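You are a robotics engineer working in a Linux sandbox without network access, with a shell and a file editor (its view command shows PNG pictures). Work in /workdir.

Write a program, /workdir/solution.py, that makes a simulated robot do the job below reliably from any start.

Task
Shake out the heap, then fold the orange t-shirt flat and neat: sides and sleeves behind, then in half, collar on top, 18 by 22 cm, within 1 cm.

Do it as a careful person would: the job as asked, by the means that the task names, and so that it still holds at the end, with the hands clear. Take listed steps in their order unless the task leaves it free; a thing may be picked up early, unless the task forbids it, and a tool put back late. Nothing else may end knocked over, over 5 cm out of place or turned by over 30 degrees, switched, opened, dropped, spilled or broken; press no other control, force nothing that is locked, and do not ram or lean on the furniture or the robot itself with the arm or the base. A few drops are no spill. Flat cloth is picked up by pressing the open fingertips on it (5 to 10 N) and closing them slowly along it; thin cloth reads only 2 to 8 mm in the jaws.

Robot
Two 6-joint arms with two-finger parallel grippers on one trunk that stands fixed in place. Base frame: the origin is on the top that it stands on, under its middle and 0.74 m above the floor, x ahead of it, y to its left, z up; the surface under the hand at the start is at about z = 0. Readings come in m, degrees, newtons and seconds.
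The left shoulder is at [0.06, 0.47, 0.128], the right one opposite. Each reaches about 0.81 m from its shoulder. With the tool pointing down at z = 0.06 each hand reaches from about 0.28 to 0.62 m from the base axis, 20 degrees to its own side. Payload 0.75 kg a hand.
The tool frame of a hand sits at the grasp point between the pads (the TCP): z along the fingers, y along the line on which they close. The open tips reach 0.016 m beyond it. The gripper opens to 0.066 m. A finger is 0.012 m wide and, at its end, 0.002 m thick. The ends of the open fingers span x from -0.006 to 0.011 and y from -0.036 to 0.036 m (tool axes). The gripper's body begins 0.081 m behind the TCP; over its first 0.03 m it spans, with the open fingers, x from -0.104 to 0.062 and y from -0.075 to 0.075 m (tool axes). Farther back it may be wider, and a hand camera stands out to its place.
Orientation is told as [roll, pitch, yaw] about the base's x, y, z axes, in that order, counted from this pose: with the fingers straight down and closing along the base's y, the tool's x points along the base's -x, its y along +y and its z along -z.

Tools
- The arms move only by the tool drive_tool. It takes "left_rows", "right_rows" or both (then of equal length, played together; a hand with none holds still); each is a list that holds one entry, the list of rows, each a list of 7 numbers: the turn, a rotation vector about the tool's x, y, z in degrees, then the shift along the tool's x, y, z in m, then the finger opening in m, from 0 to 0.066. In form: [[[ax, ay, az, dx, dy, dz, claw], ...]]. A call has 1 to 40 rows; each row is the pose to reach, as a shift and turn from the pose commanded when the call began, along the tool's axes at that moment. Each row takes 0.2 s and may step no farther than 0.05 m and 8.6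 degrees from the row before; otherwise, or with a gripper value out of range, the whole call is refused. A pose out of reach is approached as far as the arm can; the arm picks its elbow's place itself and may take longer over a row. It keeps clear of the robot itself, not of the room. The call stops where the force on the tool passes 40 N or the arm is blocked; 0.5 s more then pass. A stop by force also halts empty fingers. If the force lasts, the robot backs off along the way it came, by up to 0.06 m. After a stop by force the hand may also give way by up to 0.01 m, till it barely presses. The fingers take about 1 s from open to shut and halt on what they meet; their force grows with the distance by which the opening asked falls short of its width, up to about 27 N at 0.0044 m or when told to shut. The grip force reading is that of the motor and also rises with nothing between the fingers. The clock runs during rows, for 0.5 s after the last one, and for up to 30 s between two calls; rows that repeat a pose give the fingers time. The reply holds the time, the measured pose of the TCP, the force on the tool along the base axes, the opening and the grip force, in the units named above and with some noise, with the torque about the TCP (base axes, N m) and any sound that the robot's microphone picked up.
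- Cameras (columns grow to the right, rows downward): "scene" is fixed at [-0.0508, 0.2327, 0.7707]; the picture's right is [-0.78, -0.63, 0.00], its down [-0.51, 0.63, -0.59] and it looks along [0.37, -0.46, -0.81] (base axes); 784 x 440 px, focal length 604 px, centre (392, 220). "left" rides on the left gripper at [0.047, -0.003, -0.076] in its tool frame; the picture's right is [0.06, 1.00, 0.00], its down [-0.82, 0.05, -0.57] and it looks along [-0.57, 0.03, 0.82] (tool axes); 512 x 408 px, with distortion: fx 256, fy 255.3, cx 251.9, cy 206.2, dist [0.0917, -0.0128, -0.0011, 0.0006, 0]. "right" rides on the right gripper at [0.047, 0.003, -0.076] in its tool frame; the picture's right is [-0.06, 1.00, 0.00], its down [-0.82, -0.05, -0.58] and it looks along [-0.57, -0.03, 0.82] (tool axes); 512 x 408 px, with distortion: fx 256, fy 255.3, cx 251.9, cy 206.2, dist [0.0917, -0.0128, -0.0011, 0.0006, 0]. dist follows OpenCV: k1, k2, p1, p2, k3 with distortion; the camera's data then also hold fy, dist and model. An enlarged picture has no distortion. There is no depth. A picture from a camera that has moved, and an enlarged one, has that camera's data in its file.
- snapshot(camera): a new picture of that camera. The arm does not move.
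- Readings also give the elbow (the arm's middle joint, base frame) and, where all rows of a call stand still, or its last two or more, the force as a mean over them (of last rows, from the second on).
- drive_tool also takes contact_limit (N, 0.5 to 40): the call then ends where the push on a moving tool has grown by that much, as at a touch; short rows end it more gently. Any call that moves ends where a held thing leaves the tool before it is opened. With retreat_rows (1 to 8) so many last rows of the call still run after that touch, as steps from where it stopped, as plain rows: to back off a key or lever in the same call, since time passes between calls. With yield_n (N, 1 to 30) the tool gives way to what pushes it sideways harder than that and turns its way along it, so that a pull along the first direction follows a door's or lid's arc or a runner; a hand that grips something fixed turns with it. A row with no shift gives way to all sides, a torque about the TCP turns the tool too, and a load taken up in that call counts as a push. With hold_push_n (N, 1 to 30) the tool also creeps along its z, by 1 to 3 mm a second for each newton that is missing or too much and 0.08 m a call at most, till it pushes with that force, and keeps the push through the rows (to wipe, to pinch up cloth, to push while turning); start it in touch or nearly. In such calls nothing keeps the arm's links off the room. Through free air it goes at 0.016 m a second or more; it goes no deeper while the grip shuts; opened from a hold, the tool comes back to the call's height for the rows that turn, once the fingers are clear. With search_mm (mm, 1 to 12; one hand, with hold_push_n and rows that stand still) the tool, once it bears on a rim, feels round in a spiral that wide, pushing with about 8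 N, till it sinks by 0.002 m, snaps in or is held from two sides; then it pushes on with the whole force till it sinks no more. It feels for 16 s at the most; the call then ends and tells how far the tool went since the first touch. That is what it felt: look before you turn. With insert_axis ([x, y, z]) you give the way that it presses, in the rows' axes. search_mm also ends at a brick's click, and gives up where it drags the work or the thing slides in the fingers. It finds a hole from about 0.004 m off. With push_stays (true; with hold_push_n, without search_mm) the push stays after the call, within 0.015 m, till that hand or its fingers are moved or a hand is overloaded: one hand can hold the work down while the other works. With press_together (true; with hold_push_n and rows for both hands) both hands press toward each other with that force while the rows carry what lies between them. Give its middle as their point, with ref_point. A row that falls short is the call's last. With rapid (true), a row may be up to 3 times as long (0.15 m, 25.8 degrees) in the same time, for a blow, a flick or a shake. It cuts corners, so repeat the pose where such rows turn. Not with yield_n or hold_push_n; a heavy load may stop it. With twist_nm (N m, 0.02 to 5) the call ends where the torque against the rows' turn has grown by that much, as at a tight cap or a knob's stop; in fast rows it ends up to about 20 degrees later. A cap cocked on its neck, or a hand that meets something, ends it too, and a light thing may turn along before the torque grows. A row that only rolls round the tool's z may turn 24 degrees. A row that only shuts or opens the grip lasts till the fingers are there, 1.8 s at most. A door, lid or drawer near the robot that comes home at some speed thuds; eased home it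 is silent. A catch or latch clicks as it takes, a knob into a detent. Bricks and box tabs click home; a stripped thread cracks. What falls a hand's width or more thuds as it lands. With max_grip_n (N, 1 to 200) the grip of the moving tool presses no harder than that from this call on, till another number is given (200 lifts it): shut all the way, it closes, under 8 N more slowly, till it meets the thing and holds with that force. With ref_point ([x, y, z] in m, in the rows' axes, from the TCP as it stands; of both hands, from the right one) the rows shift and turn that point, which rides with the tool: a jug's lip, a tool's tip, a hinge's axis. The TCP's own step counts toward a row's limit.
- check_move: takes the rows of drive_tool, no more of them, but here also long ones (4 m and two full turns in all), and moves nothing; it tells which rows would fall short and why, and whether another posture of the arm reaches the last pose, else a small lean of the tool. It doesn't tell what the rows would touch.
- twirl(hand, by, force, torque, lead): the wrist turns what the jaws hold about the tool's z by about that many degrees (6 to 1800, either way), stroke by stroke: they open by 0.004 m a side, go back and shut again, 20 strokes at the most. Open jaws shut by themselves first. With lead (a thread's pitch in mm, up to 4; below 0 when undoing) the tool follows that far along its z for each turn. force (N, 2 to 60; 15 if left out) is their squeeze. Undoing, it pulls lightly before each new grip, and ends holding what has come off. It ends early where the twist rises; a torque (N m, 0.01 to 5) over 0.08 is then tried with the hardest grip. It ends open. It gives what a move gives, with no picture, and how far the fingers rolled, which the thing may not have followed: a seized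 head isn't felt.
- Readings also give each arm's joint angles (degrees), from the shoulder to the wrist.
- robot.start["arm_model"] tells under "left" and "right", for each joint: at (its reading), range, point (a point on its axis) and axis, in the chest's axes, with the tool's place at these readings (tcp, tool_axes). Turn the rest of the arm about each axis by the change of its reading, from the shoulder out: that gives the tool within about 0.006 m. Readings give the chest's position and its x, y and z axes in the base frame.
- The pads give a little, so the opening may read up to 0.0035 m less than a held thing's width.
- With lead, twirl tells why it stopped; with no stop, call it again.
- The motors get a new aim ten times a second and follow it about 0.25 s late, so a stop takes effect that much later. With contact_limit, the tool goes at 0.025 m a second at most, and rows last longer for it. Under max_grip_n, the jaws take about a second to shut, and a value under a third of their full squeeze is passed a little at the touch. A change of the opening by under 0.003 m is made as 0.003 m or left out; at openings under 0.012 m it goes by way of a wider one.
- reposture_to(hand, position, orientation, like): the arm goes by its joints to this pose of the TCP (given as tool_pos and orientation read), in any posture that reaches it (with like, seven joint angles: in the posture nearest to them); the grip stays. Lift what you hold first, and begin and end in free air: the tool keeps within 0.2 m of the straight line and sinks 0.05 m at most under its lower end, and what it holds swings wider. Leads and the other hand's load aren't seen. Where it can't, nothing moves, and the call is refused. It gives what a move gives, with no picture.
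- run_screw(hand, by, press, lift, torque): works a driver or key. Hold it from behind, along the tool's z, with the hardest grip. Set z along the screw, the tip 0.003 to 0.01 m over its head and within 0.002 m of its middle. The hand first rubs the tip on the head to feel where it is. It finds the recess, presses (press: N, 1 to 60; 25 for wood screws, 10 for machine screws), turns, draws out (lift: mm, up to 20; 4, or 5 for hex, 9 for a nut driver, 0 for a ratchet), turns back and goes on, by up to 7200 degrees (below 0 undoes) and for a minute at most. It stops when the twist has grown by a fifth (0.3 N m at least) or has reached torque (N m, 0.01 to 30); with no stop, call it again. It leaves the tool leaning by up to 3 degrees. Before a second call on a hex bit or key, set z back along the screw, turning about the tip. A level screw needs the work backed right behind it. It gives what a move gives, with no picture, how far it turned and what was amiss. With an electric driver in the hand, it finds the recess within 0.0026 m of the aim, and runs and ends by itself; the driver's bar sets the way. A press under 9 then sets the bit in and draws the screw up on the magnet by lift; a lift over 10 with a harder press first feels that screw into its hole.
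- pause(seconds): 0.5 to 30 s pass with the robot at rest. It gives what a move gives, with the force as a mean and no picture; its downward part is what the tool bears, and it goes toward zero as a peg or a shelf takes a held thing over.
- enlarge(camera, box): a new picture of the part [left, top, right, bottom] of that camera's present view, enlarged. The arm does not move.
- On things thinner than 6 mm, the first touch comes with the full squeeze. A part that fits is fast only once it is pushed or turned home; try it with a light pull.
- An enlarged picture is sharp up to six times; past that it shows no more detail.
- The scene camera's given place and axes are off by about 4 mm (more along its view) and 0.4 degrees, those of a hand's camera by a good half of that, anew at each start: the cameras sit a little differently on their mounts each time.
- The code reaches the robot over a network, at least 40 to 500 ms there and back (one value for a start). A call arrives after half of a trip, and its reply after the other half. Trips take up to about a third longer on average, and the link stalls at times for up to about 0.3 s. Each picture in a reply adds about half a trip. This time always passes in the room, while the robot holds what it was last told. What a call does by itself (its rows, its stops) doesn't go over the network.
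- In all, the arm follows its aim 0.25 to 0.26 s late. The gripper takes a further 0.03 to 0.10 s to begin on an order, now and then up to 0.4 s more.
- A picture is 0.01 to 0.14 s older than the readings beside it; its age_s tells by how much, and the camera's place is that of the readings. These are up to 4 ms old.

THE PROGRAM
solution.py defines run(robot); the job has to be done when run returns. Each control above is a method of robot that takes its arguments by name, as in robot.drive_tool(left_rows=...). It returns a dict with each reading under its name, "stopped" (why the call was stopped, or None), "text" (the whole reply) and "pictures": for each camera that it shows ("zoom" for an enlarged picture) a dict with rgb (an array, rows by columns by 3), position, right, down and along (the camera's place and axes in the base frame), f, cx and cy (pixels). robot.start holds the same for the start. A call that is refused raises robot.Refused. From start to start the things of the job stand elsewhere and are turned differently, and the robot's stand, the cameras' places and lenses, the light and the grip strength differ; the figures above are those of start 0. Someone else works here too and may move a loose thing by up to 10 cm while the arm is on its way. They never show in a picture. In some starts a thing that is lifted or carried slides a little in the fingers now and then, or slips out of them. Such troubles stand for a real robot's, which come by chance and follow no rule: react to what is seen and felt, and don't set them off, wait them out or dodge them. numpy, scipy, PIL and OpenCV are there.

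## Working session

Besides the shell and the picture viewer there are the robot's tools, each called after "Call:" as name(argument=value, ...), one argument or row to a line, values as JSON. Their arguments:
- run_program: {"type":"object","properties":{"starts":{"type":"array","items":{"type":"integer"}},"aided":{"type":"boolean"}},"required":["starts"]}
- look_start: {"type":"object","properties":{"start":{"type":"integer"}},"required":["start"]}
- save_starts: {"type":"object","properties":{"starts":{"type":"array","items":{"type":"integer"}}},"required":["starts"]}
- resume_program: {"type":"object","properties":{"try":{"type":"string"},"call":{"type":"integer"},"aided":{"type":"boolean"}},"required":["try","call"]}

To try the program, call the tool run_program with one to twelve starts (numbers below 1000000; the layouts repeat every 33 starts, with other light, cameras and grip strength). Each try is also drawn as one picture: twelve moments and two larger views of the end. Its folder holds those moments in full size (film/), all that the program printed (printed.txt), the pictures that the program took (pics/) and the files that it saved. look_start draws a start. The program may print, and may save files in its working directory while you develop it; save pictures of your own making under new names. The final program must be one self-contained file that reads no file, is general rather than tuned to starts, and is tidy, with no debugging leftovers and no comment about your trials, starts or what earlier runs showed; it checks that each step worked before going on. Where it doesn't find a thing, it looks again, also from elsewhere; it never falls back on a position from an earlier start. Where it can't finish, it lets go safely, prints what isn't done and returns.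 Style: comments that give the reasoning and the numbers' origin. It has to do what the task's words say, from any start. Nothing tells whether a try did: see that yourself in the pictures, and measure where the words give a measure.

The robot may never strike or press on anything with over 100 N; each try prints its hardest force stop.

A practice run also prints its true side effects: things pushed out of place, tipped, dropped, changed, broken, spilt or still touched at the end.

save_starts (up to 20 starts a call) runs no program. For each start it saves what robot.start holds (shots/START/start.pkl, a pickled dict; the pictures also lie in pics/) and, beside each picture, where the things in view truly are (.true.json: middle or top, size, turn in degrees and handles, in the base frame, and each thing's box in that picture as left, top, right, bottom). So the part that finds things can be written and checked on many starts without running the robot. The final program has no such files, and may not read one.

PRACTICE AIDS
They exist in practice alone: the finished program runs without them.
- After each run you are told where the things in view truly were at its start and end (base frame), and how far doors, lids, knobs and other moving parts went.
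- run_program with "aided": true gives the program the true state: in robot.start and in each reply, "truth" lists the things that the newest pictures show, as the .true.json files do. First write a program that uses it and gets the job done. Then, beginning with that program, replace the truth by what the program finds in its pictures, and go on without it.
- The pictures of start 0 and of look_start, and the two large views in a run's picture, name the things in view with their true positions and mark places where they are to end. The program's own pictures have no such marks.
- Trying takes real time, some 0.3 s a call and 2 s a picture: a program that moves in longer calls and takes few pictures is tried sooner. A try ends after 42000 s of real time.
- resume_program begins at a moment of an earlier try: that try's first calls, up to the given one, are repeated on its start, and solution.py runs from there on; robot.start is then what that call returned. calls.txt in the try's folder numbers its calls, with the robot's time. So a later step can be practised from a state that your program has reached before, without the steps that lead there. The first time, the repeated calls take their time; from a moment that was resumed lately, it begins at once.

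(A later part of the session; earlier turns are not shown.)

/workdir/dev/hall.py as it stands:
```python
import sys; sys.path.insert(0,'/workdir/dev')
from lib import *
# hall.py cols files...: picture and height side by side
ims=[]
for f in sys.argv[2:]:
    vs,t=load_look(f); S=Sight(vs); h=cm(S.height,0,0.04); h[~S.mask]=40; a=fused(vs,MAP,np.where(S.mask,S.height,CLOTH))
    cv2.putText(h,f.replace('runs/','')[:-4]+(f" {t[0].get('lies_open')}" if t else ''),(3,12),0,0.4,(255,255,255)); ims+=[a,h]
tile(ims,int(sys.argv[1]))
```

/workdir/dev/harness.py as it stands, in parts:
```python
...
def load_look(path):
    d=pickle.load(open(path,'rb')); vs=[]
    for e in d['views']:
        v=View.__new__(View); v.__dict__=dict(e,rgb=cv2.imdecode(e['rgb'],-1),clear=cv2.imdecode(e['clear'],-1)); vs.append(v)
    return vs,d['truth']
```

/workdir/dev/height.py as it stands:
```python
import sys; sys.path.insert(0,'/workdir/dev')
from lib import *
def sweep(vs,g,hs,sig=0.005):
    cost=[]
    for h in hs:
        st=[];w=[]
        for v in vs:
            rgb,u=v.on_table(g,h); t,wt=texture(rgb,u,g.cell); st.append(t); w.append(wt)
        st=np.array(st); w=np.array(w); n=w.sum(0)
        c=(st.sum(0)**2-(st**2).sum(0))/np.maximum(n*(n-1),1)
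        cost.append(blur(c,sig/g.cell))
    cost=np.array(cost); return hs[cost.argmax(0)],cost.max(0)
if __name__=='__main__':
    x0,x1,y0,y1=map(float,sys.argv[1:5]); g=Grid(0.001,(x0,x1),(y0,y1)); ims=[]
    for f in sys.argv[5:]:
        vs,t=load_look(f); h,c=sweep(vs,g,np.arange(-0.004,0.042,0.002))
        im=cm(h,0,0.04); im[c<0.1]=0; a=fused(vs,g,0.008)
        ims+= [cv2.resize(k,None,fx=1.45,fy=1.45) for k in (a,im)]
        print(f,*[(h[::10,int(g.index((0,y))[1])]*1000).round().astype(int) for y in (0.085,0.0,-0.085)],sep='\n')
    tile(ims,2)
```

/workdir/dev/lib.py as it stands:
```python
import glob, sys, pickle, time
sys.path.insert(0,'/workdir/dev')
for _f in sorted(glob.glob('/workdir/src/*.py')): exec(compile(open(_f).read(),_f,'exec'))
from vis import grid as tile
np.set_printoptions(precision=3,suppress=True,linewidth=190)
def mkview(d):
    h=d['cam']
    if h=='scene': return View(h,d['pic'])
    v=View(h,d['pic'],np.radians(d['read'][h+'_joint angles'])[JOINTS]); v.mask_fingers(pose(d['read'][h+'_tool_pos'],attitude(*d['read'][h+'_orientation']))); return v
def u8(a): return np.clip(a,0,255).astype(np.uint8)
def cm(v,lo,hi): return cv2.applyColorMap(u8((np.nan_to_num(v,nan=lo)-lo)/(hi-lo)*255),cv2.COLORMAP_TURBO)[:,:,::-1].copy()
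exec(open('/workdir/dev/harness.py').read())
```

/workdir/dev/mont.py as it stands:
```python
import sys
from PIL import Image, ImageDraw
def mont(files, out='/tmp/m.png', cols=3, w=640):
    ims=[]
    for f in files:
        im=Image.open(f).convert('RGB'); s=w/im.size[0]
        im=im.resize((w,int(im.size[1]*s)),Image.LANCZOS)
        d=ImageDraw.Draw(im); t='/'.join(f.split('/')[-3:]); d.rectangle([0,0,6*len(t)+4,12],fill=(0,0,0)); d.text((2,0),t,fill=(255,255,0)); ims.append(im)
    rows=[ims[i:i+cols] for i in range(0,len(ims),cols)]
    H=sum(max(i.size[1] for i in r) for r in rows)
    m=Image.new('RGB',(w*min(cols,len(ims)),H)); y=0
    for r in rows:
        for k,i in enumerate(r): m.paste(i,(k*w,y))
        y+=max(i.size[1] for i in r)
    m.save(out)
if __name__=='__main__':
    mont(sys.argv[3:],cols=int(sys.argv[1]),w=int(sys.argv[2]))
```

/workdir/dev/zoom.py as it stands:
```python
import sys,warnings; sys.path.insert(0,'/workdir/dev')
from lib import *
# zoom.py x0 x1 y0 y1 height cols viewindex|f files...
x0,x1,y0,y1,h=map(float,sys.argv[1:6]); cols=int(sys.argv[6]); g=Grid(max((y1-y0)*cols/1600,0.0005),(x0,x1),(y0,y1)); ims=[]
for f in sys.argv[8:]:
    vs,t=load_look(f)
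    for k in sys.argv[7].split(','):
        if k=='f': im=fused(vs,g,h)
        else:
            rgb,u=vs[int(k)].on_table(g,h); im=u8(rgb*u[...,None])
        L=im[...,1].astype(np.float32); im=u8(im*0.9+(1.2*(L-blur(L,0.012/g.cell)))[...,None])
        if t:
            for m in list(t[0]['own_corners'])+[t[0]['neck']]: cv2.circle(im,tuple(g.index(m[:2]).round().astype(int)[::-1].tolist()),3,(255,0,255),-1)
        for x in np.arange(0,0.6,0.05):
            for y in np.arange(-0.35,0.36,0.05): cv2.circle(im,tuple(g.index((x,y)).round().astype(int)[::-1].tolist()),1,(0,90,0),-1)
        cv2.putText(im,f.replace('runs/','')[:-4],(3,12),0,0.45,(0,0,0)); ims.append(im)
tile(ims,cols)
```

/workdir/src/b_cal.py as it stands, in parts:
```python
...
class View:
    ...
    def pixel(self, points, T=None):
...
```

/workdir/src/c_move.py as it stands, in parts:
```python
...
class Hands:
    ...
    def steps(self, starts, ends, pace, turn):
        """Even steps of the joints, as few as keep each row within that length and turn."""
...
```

```bash
cd /workdir; rm -f /tmp/m.png; python3 dev/mont.py 4 402 $(for i in 0 1 2 3 4 5 6 7 8 9 10 11; do ls runs/016_start$i/look*_flat.png 2>/dev/null; done); for i in 0 1 2 3 4 5 6 7 8 9 10 11; do echo == $i $(head -1 runs/016_start$i/log.txt | cut -c1-28) $(grep -o "lies_open': [0-9.]*" runs/016_start$i/log.txt | cut -d' ' -f2 | head -5); sed -n '/^flop/,/^flat/p' runs/016_start$i/log.txt | grep -B8 PINCH | grep -E "tips|PINCH" | awk '/PINCH/{print a[(n-4)%9],a[(n-3)%9],"|",a[(n-2)%9],a[(n-1)%9],$0;next}{gsub(/\[/," ");gsub(/\]/," ");gsub(/,/," ");a[n++%9]=$1" z="$5" off="$9" F="$13}'; done
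```

```text
== 0 {'flap': (0.006, 8, 0.02), ' 0.21 0.67 0.75
l z=7.539 off=-1.2 F=0.8 r z=7.408 off=-1.3 F=-0.3 | l z=7.542 off=-1.2 F=-0.5 r z=7.405 off=-1.3 F=0.1 PINCH {'left': 0.0026, 'right': 0.0015}
== 1 {'flap': (0.006, 8, 0.0), 'o 0.21 0.67 0.93 0.85 0.71
l z=10.43 off=1.7 F=11.2 r z=10.324 off=1.6 F=8.0 | l z=8.115 off=-0.6 F=5.7 r z=7.394 off=-1.3 F=5.7 PINCH {'left': 0.0019, 'right': 0.002}
== 2 {'flap': (0.008, 4, 0.0), 'o 0.2 0.68 0.89 0.8 0.69
l z=8.363 off=-2.4 F=6.7 r z=8.505 off=-2.2 F=5.9 | l z=7.824 off=-2.9 F=3.6 r z=7.124 off=-3.6 F=6.1 PINCH {'left': 0.0022, 'right': 0.0024}
== 3 {'flap': (0.007, 12, 0.02), 0.21 0.68 0.69 0.67 0.67
l z=10.835 off=1.1 F=8.5 r z=10.794 off=1.1 F=6.9 | l z=5.734 off=-4. F=3.4 r z=6.23 off=-3.5 F=2.9 PINCH {'left': 0.0, 'right': 0.0022}
l z=10.414 off=3.7 F=11.9 r z=10.56 off=3.8 F=12.3 | l z=5.644 off=-1.1 F=4.2 r z=6.372 off=-0.3 F=4.3 PINCH {'left': 0.0, 'right': 0.002}
l z=10.592 off=6.9 F=13.1 r z=10.622 off=6.9 F=14.2 | l z=5.749 off=2. F=7.0 r z=6.576 off=2.9 F=7.1 PINCH {'left': 0.0, 'right': 0.0022}
== 4 {'flap': (0.008, 8, -0.012), 0.21 0.68 0.68 0.67 0.87
l z=16.443 off=5.7 F=3.3 r z=17.693 off=7. F=2.7 | l z=11.28 off=0.6 F=2.0 r z=13.279 off=2.6 F=0.8 PINCH {'left': 0.0019, 'right': 0.0}
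l z=12.897 off=5.2 F=3.4 r z=14.092 off=6.4 F=3.5 | l z=8.226 off=0.5 F=1.7 r z=9.997 off=2.3 F=1.5 PINCH {'left': 0.0019, 'right': 0.0}
l z=9.524 off=4.8 F=4.9 r z=10.897 off=6.2 F=3.0 | l z=8.087 off=3.4 F=3.0 r z=7.622 off=2.9 F=1.8 PINCH {'left': 0.0022, 'right': 0.0027}
== 5 {'flap': (0.01, 0, 0.0), 'ou 0.2 0.66 0.68
l z=7.844 off=-4.9 F=3.6 r z=9.445 off=-3.3 F=3.1 | l z=7.36 off=-5.4 F=3.1 r z=7.649 off=-5.1 F=4.1 PINCH {'left': 0.0039, 'right': 0.003}
== 6 {'flap': (0.006, 8, 0.02), ' 0.2 0.68 0.93 0.86 0.73
l z=6.88 off=-1.8 F=4.8 r z=4.941 off=-3.8 F=3.7 | l z=6.872 off=-1.9 F=4.9 r z=4.942 off=-3.8 F=3.3 PINCH {'left': 0.003, 'right': 0.0034}
== 7 {'flap': (0.006, 8, 0.0), 'o 0.2 0.69 0.92 0.83 0.71
l z=7.953 off=-0.8 F=7.0 r z=11.083 off=2.4 F=8.9 | l z=5.736 off=-3. F=3.5 r z=8.418 off=-0.3 F=6.9 PINCH {'left': 0.0021, 'right': 0.0029}
== 8 {'flap': (0.008, 4, 0.0), 'o 0.21 0.67 0.9 0.62 0.44
l z=7.737 off=-3. F=5.7 r z=7.232 off=-3.5 F=6.2 | l z=6.399 off=-4.3 F=4.7 r z=6.449 off=-4.3 F=3.3 PINCH {'left': 0.0025, 'right': 0.0029}
== 9 {'flap': (0.007, 12, 0.02), 0.21 0.69 0.68 0.69 0.69
l z=10.429 off=0.7 F=7.5 r z=10.683 off=1. F=8.4 | l z=5.234 off=-4.5 F=3.1 r z=6.167 off=-3.5 F=4.3 PINCH {'left': 0.0, 'right': 0.0}
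l z=10.304 off=3.6 F=10.8 r z=10.736 off=4. F=11.4 | l z=5.447 off=-1.3 F=7.0 r z=7.157 off=0.4 F=7.4 PINCH {'left': 0.0, 'right': 0.002}
l z=10.229 off=6.5 F=13.8 r z=10.99 off=7.3 F=13.5 | l z=5.407 off=1.7 F=6.1 r z=7.133 off=3.4 F=7.0 PINCH {'left': 0.0, 'right': 0.0017}
== 10 {'flap': (0.008, 8, -0.012), 0.21 0.68 0.68 0.9 0.83
l z=16.449 off=5.7 F=2.5 r z=17.786 off=7.1 F=2.7 | l z=10.22 off=-0.5 F=1.0 r z=12.55 off=1.8 F=1.1 PINCH {'left': 0.0021, 'right': 0.0}
l z=12.251 off=4.5 F=3.3 r z=13.715 off=6. F=3.6 | l z=9.398 off=1.7 F=2.4 r z=9.105 off=1.4 F=1.4 PINCH {'left': 0.0027, 'right': 0.0021}
== 11 {'flap': (0.01, 0, 0.0), 'ou 0.21 0.68 0.95 0.68 0.42
l z=8.644 off=-4.1 F=4.7 r z=8.329 off=-4.4 F=3.5 | l z=6.459 off=-6.3 F=2.9 r z=5.678 off=-7.1 F=2.1 PINCH {'left': 0.0022, 'right': 0.0022}
```

View /tmp/m.png

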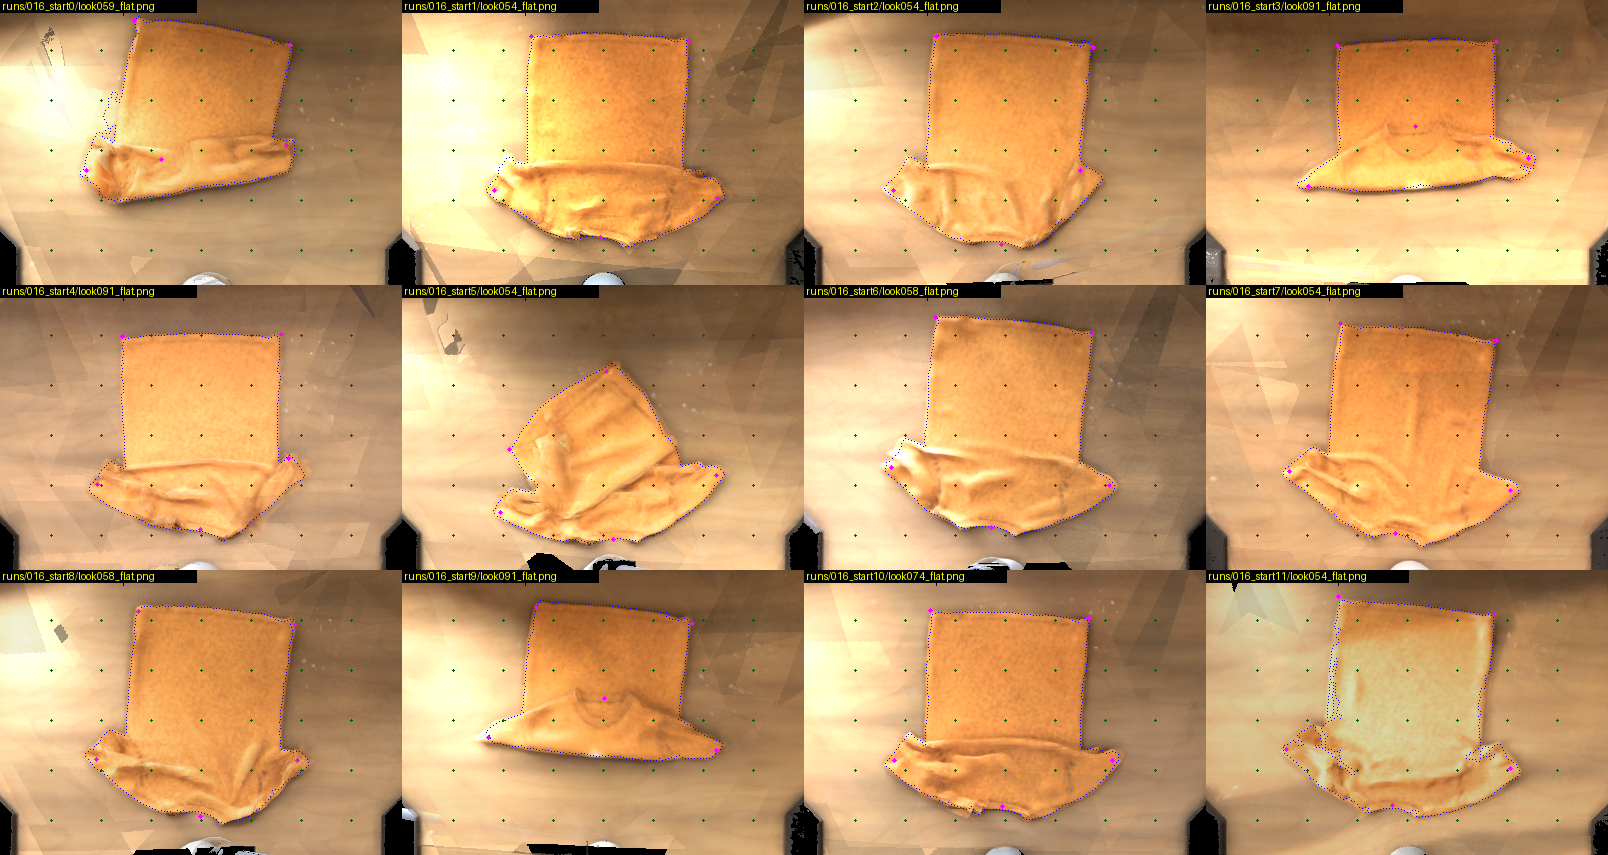

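```bash
cd /workdir; for i in 1 4 8; do grep "^#" runs/016_start$i/log.txt | tail -1 | cut -c1-100; done; ls -la --time-style=full-iso runs/016_start4/solution.py runs/016_start4/film.png runs/015_start4/film.png dev/height.py dev/hall.py| cut -c30-; rm -f /tmp/m.png; python3 dev/hall.py 4 $(for i in 1 2 7 8; do ls runs/016_start$i/look*_side_right.pkl runs/016_start$i/look*_end.pkl; done); for i in 1 2 4 6 7 8 10 11; do echo == $i $(head -1 runs/016_start$i/log.txt | cut -c28-); grep -E "^(rect|strip)" runs/016_start$i/log.txt; grep EDGES runs/016_start$i/log.txt | tail -1; sed -n '/^flat/,$p' runs/016_start$i/log.txt | grep -E "PINCH" | tr -d "\n'" | sed 's/PINCH//g'; echo; done
```

```text
#147 drive_tool rows=16 {} t=273.8 real=5/1705 stopped=None
#184 drive_tool rows=16 {} t=358.1 real=5/1960 stopped=None
#117 drive_tool rows=16 {} t=233.9 real=6/1866 stopped=None
428 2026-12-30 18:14:43.928807488 +0000 dev/hall.py
930 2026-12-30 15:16:28.885287791 +0000 dev/height.py
983 1970-01-01 00:00:00.000000000 +0000 runs/015_start4/film.png
022 1970-01-01 00:00:00.000000000 +0000 runs/016_start4/film.png
874 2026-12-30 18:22:32.401751641 +0000 runs/016_start4/solution.py
== 1 out': 0.0, 'drag': 0.015, 'sleeve': 'u', 'end': -0.015, 'H': 0.12}
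strip half 0.08524213765532458 length 0.4198746091169625
rect [0.223 0.211]
EDGES [85 86 85 86 87 86 85 85 86 83] [94 99 94 83 84 83 80 77 74 64] [ 0.538 -0.011] [-1.     0.024]
 {left: 0.0022} {left: 0.0031} {right: 0.0022} {right: 0.0026} {left: 0.0036, right: 0.0037}
== 2 out': 0.0, 'drag': 0.015, 'sleeve': 'v', 'end': 0.0, 'H': 0.16}
strip half 0.08859989119641667 length 0.4217060370502085
rect [0.224 0.188]
EDGES [80 85 85 86 86 87 86 84 87 87] [86 87 91 90 91 93 92 92 95 82] [ 0.535 -0.013] [-0.996  0.085]
 {left: 0.003} {left: 0.0027} {right: 0.0024} {right: 0.0046} {left: 0.0032, right: 0.0027}
== 4 , 'out': 0.0, 'drag': 0.015, 'sleeve': 'u', 'end': 0.0, 'H': 0.12}
strip half 0.0843713508756456 length 0.41076048144628763
rect [0.188 0.218]
EDGES [78 82 87 87 89 87 85 81 86 84] [87 89 86 86 86 82 80 78 75 67] [0.506 0.004] [-1.    -0.004]
 {left: 0.0024} {left: 0.003} {right: 0.0022} {right: 0.0038} {left: 0.0032, right: 0.003}
== 6 'out': 0.005, 'drag': 0.015, 'sleeve': 'u', 'end': 0.0, 'H': 0.16}
strip half 0.08232827146684188 length 0.4326867396570211
rect [0.218 0.184]
EDGES [87 85 86 85 88 89 85 84 83 80] [85 84 86 81 80 81 76 74 67 64] [ 0.534 -0.009] [-0.997  0.08 ]
 {left: 0.0023} {left: 0.0034} {right: 0.0034} {right: 0.0042} {left: 0.0015, right: 0.0034}
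== 7 out': 0.005, 'drag': 0.015, 'sleeve': 'v', 'end': -0.015, 'H': 0.16}
strip half 0.09155907637728365 length 0.42758704417111115
rect [0.195 0.234]
EDGES [74 80 85 88 88 89 86 85 85 82] [ 94 100  99  98 100  97  96  92  91  96] [ 0.519 -0.028] [-0.986  0.167]
 {left: 0.003} {left: 0.0029} {right: 0.0022} {right: 0.0026} {left: 0.0034, right: 0.0034}
== 8 out': 0.005, 'drag': 0.015, 'sleeve': 'far', 'end': 0.0, 'H': 0.12}
strip half 0.07770189347684997 length 0.42811308267016307
rect [0.178 0.217]
EDGES [85 85 83 86 88 90 89 85 83 79] [84 84 80 73 71 67 63 58 50 52] [ 0.522 -0.045] [-0.999  0.043]
 {left: 0.0023, right: 0.0038} {right: 0.0023, left: 0.0071} {left: 0.0038, right: 0.0025}
== 10 , 'out': 0.005, 'drag': 0.015, 'sleeve': 'v', 'end': 0.0, 'H': 0.16}
strip half 0.08837303908740171 length 0.4160177526499395
rect [0.23  0.221]
EDGES [96 91 87 86 83 84 85 87 90 87] [119 114  99  94  91  87  82  81  78  75] [ 0.522 -0.017] [-0.998  0.07 ]
 {left: 0.0029} {left: 0.0023} {right: 0.0023} {right: 0.0032} {left: 0.004, right: 0.0038}
== 11 ut': 0.005, 'drag': 0.015, 'sleeve': 'far', 'end': -0.015, 'H': 0.16}
strip half 0.07363109308933982 length 0.4271144732916748
rect [0.171 0.236]
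EDGES [84 87 85 86 86 87 90 76 85 80] [82 75 70 64 61 59 56 53 47 42] [ 0.53  -0.033] [-0.996  0.084]
 {left: 0.002, right: 0.0036} {right: 0.0024, left: 0.0032} {left: 0.0026, right: 0.0032}
```

View /tmp/m.png

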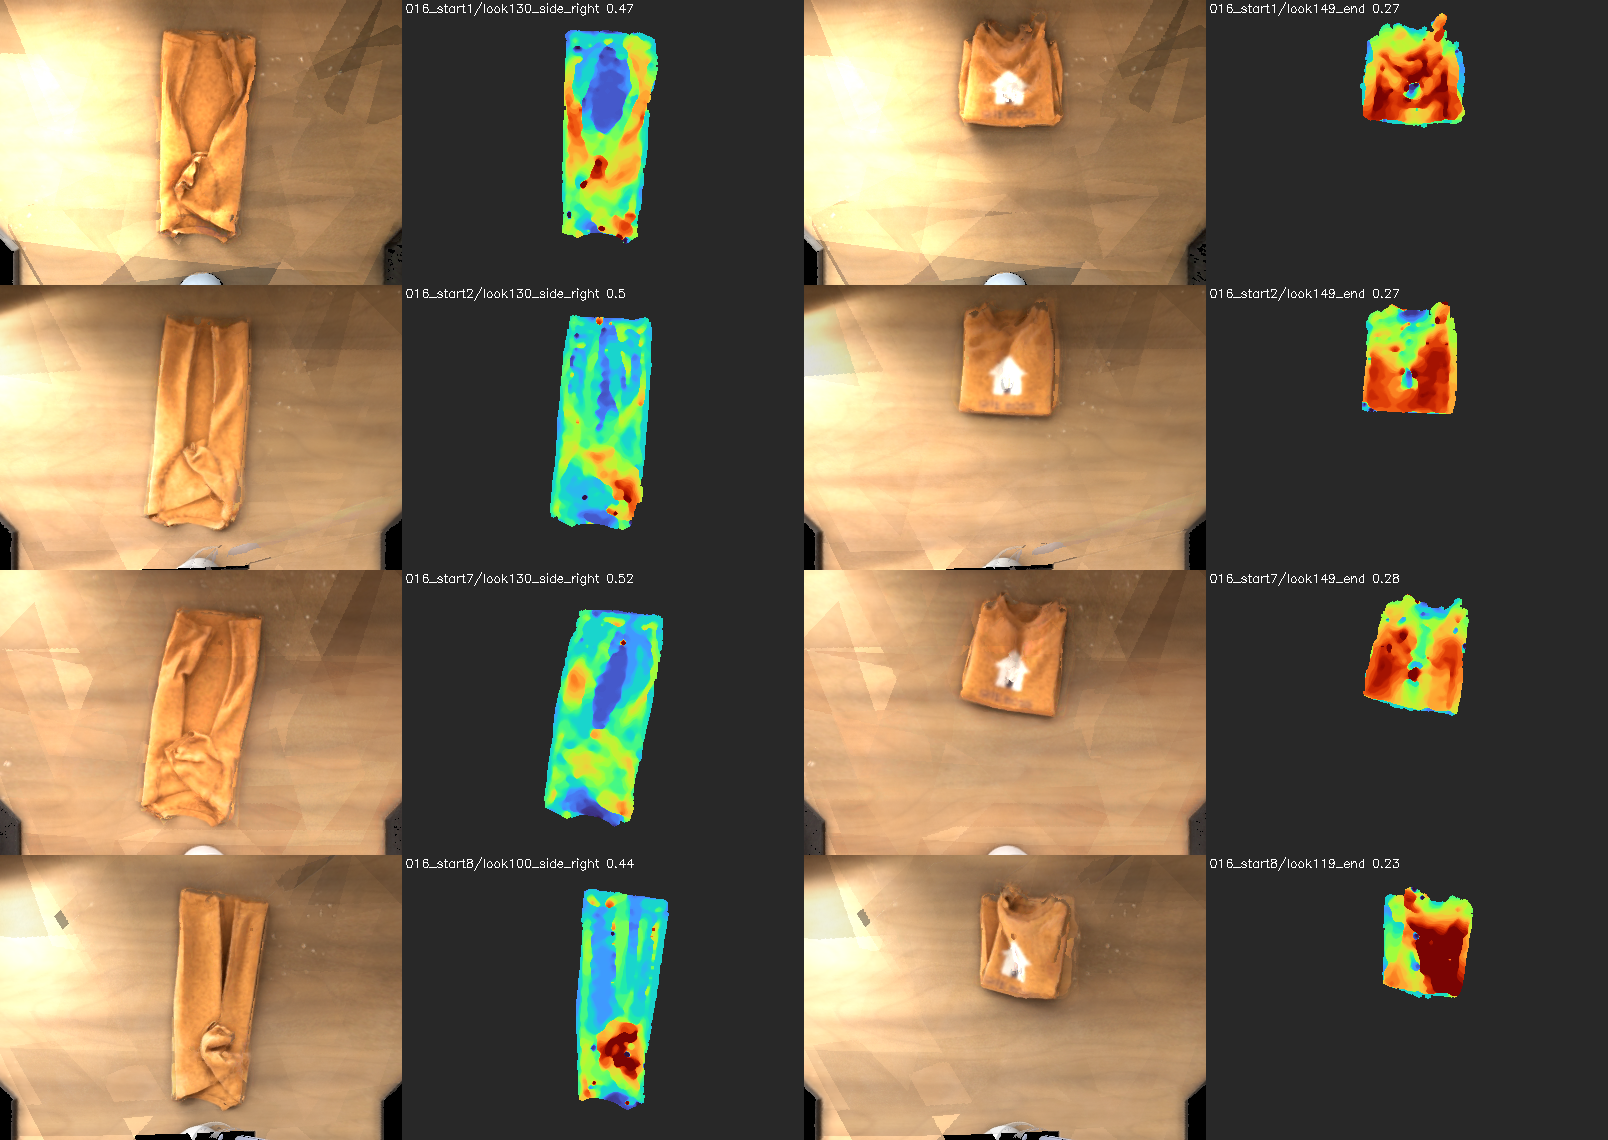

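```bash
cd /workdir; ls runs/016_start2/film | tr '\n' ' '; for i in 1 2 4 6 7 10; do grep truth runs/016_start$i/log.txt | tail -1 | cut -c1-330; done; python3 - <<'E'
import sys; sys.path.insert(0,'/workdir/dev')
from lib import *
ims=[]
for s in (2,1,4,6):
    vs,t=load_look(glob.glob(f'runs/016_start{s}/look*_end.pkl')[0]); c=np.array([0.43,-0.01,0.02])
    for k in (5,6,7,2):
        v=vs[k]; p=v.pixel(c); r=int(0.16*v.focal[0]/np.linalg.norm(v.true[:3,3]-c))
        im=cv2.getRectSubPix(v.rgb,(2*r,int(1.5*r)),tuple(map(float,p))); ims.append(cv2.resize(im,(400,300),interpolation=cv2.INTER_CUBIC))
tile(ims,4)
E
```

```text
00_0s.png 01_13s.png 02_38s.png 03_56s.png 04_76s.png 05_99s.png 06_120s.png 07_149s.png 08_178s.png 09_203s.png 10_240s.png 11_277s.png    truth {'centre': [0.441, -0.009, 0.015], 'corners': [[0.345, -0.097, 0.016], [0.55, -0.086, 0.027], [0.519, 0.083, 0.004], [0.354, 0.088, 0.018]], 'top_z': 0.041, 'own_corners': [[0.506, 0.019, 0.008], [0.51, -0.068, 0.008], [0.442, 0.01, 0.007], [0.448, -0.026, 0.014]], 'lies_open': 0.27, 'neck': [0.539, -0.029, 0.002]}
   truth {'centre': [0.435, -0.011, 0.015], 'corners': [[0.544, -0.09, 0.016], [0.541, 0.077, 0.008], [0.344, 0.088, 0.007], [0.341, -0.096, 0.024]], 'top_z': 0.039, 'own_corners': [[0.504, 0.005, 0.008], [0.503, -0.031, 0.011], [0.404, -0.036, 0.021], [0.476, -0.039, 0.025]], 'lies_open': 0.27, 'neck': [0.549, -0.022, 0.002]}
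   truth {'centre': [0.411, -0.003, 0.016], 'corners': [[0.506, -0.088, 0.002], [0.503, 0.085, 0.007], [0.329, 0.095, 0.012], [0.321, -0.093, 0.021]], 'top_z': 0.05, 'own_corners': [[0.491, 0.018, 0.009], [0.496, -0.024, 0.009], [0.371, 0.029, 0.012], [0.422, -0.026, 0.021]], 'lies_open': 0.25, 'neck': [0.498, -0.023, 0.011]}
   truth {'centre': [0.416, -0.007, 0.016], 'corners': [[0.336, -0.09, 0.016], [0.523, -0.08, 0.028], [0.508, 0.092, 0.002], [0.331, 0.086, 0.007]], 'top_z': 0.053, 'own_corners': [[0.5, 0.038, 0.009], [0.491, -0.01, 0.012], [0.421, 0.065, 0.021], [0.438, -0.019, 0.013]], 'lies_open': 0.24, 'neck': [0.471, -0.078, 0.025]}
   truth {'centre': [0.425, -0.018, 0.015], 'corners': [[0.523, -0.12, 0.013], [0.542, 0.041, 0.008], [0.356, 0.094, 0.012], [0.312, -0.098, 0.014]], 'top_z': 0.04, 'own_corners': [[0.48, -0.018, 0.009], [0.492, -0.063, 0.008], [0.413, -0.09, 0.019], [0.457, 0.04, 0.013]], 'lies_open': 0.28, 'neck': [0.538, -0.049, 0.002]}
   truth {'centre': [0.442, -0.017, 0.015], 'corners': [[0.355, -0.136, 0.009], [0.547, -0.098, 0.028], [0.55, 0.058, 0.012], [0.357, 0.085, 0.009]], 'top_z': 0.043, 'own_corners': [[0.504, 0.019, 0.008], [0.5, -0.132, 0.004], [0.461, -0.111, 0.009], [0.498, 0.021, 0.013]], 'lies_open': 0.29, 'neck': [0.54, -0.03, 0.009]}
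```

View /tmp/m.png

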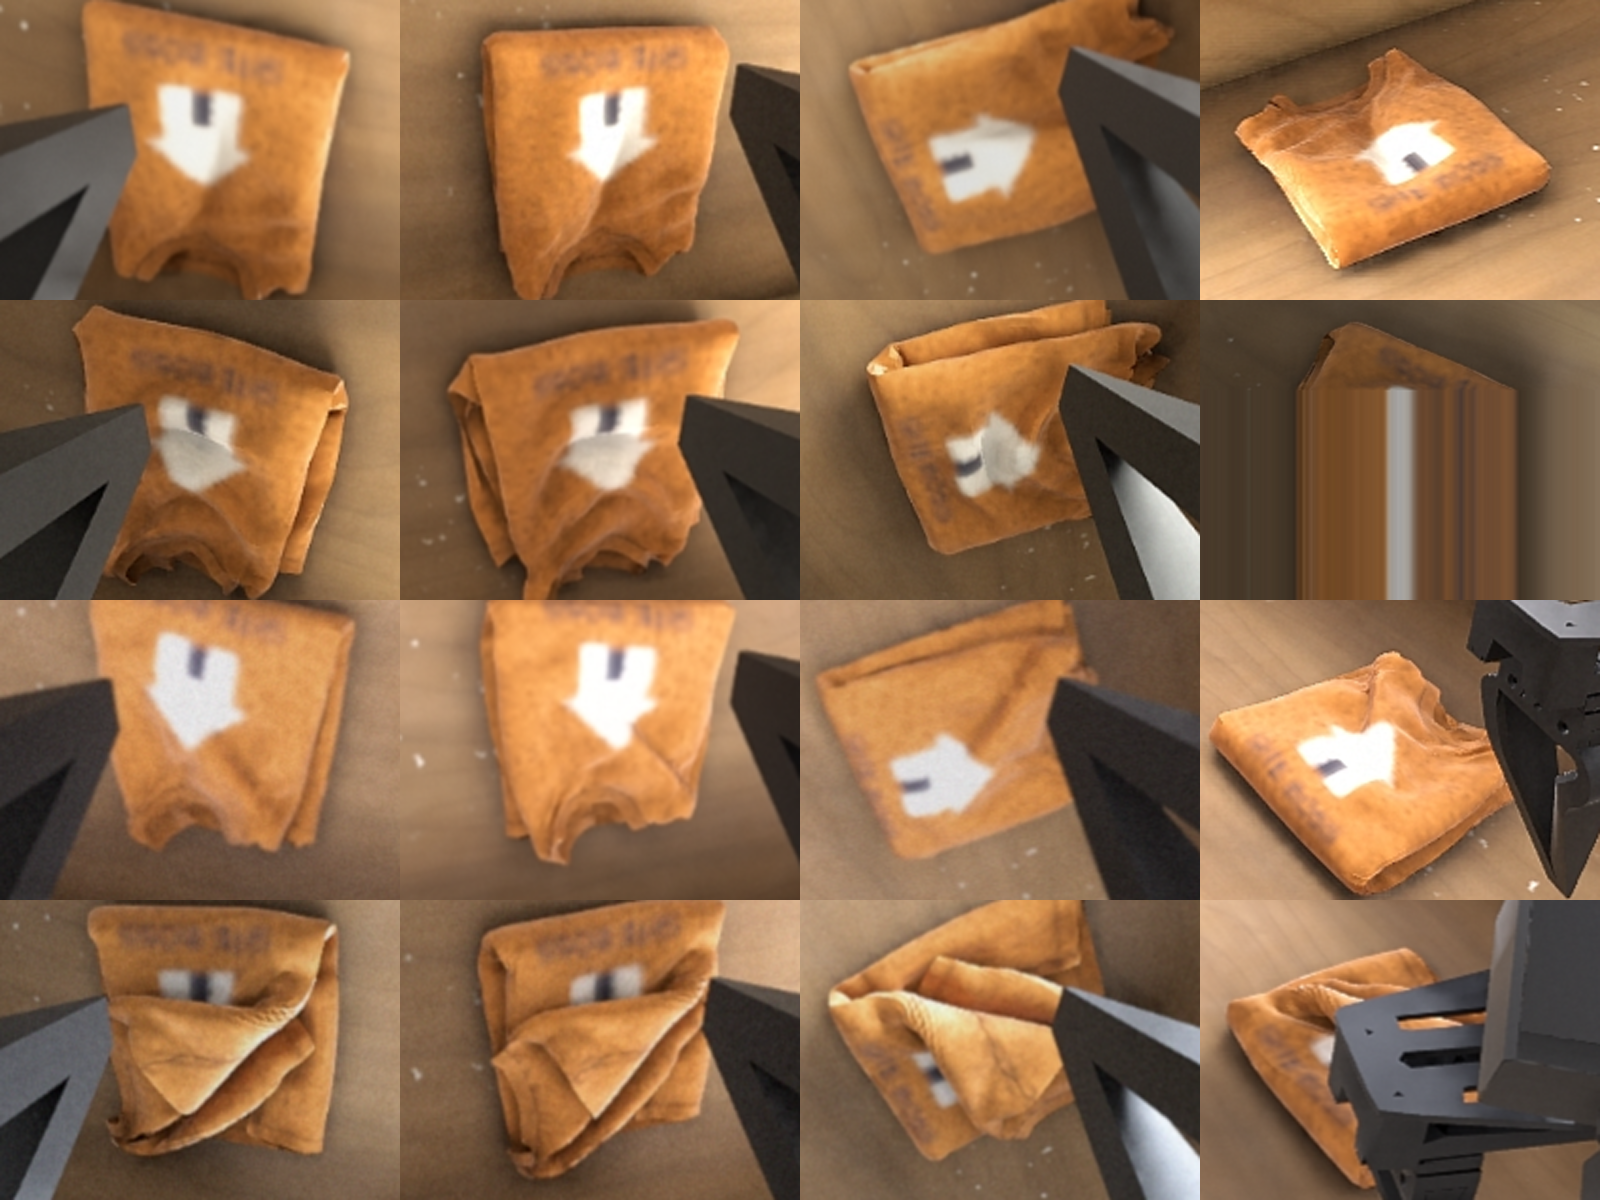

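```bash
cd /workdir; cat > dev/steps.py <<'E'
import sys; sys.path.insert(0,'/workdir/dev')
from lib import *
# steps.py run starts tags : one row a start, the saved look pictures cropped
ims=[]; tags=sys.argv[3].split(','); n=0
for s in sys.argv[2].split(','):
    fs=[f for f in sorted(glob.glob(f'runs/{sys.argv[1]}_start{s}/look*.png')) if any(t in f.split('/')[-1] for t in tags)]
    ims.append([cv2.imread(f)[:,66:336,::-1].copy() for f in fs])
    for im,f in zip(ims[-1],fs): cv2.putText(im,s+' '+f.split('look')[-1][:-4],(3,280),0,0.45,(0,0,0))
n=max(map(len,ims)); blank=np.zeros((285,270,3),np.uint8)
if len(sys.argv)>4: n=int(sys.argv[4]); tile([i for r in ims for i in r],n)
else: tile([i for r in ims for i in r+[blank]*(n-len(r))],n)
E
python3 dev/steps.py 016 2,7,10,1 flat,hem_,side_,end; grep -h "^cuff" runs/016_start{2,7,10,1}/log.txt
```

```text
cuff [0.333 0.225] [0.299 0.221]
cuff [0.273 0.203] [0.25  0.176]
cuff [0.327 0.224] [0.29  0.227]
cuff [0.299 0.241] [0.278 0.231]
cuff [0.318 0.226] [0.296 0.219]
cuff [0.287 0.229] [0.289 0.229]
cuff [0.328 0.225] [0.306 0.213]
cuff [0.325 0.235] [0.302 0.228]
```

View /tmp/m.png

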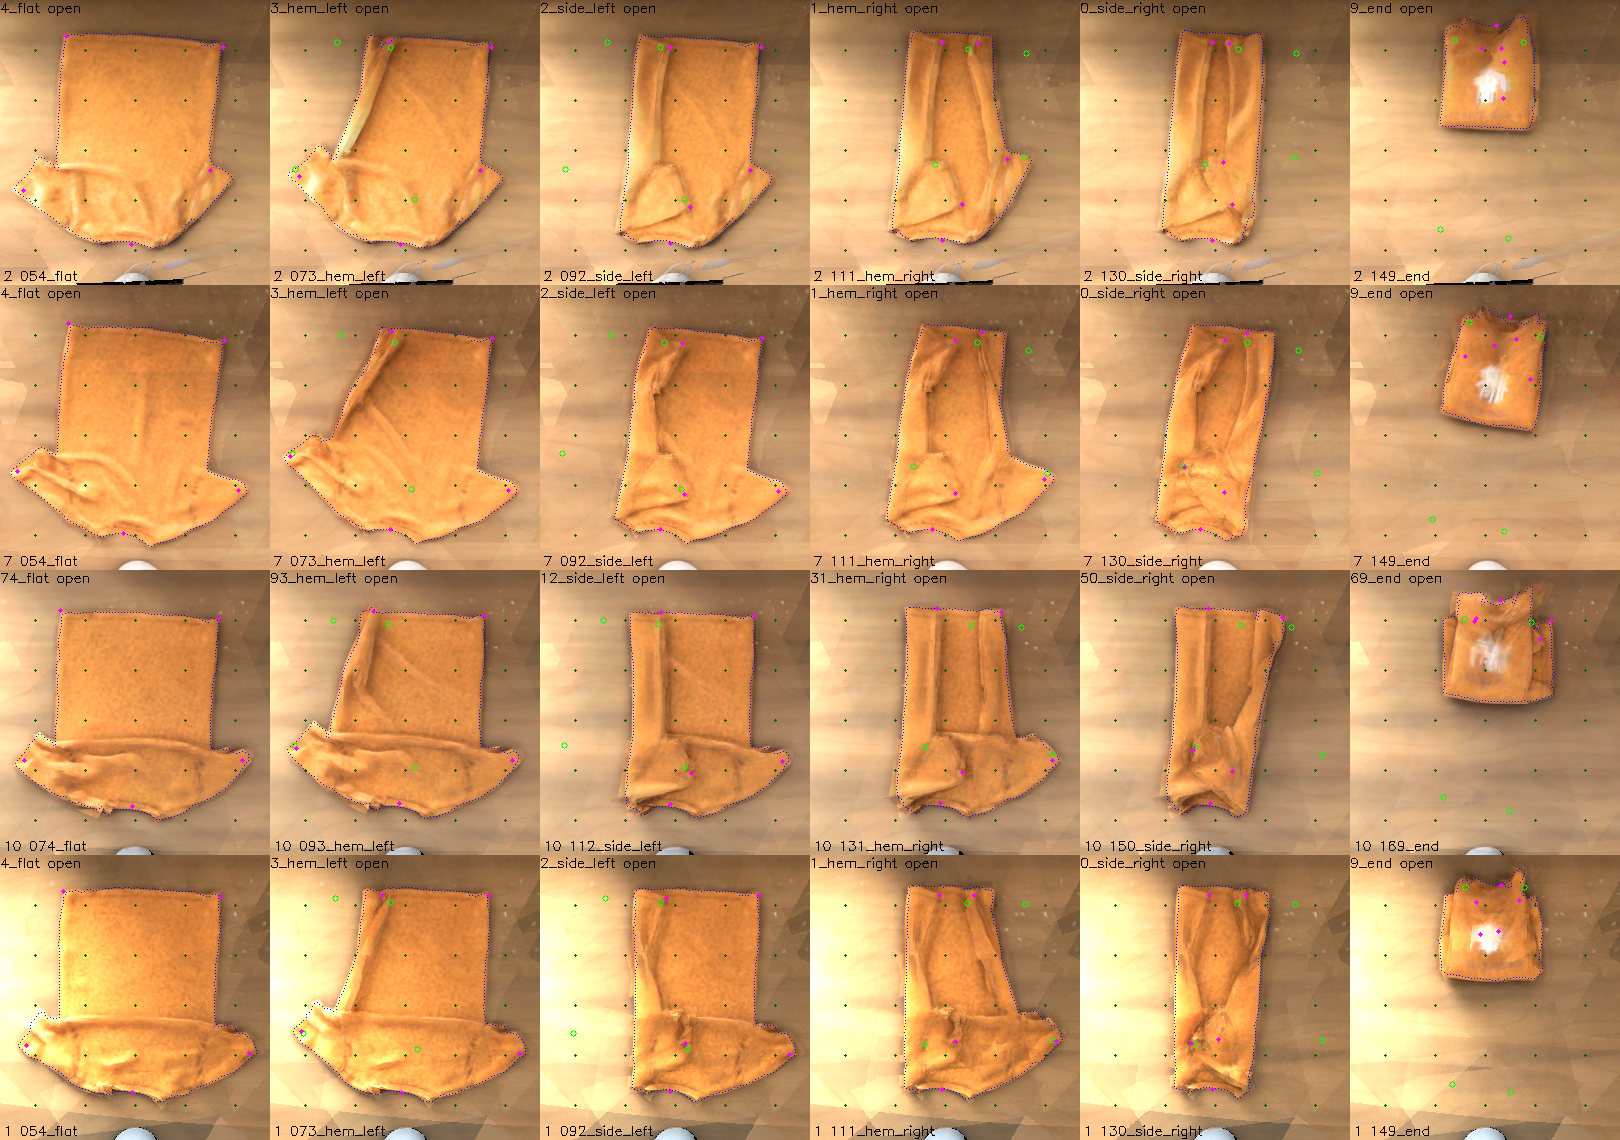

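```bash
cd /workdir; python3 dev/zoom.py 0.07 0.57 -0.27 0.27 0.012 4 f $(for i in 8 11; do ls runs/016_start$i/look*_{flat,side_left,side_right,end}.pkl | sort; done); grep -h -E "^EDGES" runs/016_start{8,11}/log.txt; grep -h "^PLAN" runs/016_start8/log.txt | sed 's/array//g; s/np.float64//g' | cut -c1-600
```

```text
EDGES [156 158 155 156 153 152 149 209 208 147] [157 156 157 154 155 157 162 213 173 140] [ 0.523 -0.029] [-0.993  0.12 ]
EDGES [68 67 60 60 59 60 55 50 45 42] [155 156 156 155 156 159 198 213 174 136] [ 0.522 -0.028] [-0.993  0.122]
EDGES [86 86 84 86 88 90 88 85 83 83] [137 137 135 129 128 128 130 190 144 104] [ 0.521 -0.043] [-0.999  0.054]
EDGES [85 85 83 86 88 90 89 85 83 79] [84 84 80 73 71 67 63 58 50 52] [ 0.522 -0.045] [-0.999  0.043]
EDGES [159 160 149 157 150 147 139 195 216 156] [153 159 162 159 152 161 222 255 218 170] [ 0.531 -0.025] [-0.984  0.18 ]
EDGES [85 81 79 70 67 63 51 53 52 48] [149 157 161 161 156 164 223 258 218 169] [ 0.534 -0.026] [-0.981  0.193]
EDGES [86 88 87 85 86 84 77 88 88 81] [148 150 149 137 136 140 181 219 202 155] [ 0.528 -0.024] [-0.996  0.086]
EDGES [84 87 85 86 86 87 90 76 85 80] [82 75 70 64 61 59 56 53 47 42] [ 0.53  -0.033] [-0.996  0.084]
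PLAN {'left': {'a': ([0.512, 0.125]), 'b': ([0.499, 0.016]), 'f': ([ 0.993, -0.12 ]), 'l0': ([14.892, -1.798]), 'l1': ([14.892, -1.798]), 'h': 0.05255789209430093, 'slide': ([-0.001, -0.012])}, 'right': {'a': ([0.225, 0.213]), 'b': ([ 0.207, -0.023]), 'f': ([0.12 , 0.993]), 'l0': ([ 1.798, 14.892]), 'l1': ([ 2.996, 24.82 ]), 'h': (0.08274981767310408), 'slide': ([ 0.008, -0.001])}}
PLAN {'right': {'a': ([ 0.48 , -0.173]), 'b': ([ 0.484, -0.101]), 'f': ([ 0.999, -0.054]), 'l0': ([14.978, -0.805]), 'l1': ([14.978, -0.805]), 'h': 0.037195569271271836, 'slide': ([0.001, 0.012])}, 'left': {'a': ([ 0.21 , -0.196]), 'b': ([ 0.229, -0.03 ]), 'f': ([-0.054, -0.999]), 'l0': ([ -0.805, -14.978]), 'l1': ([ -1.342, -24.964]), 'h': (0.05854832387146259), 'slide': ([ 0.008, -0.   ])}}
```

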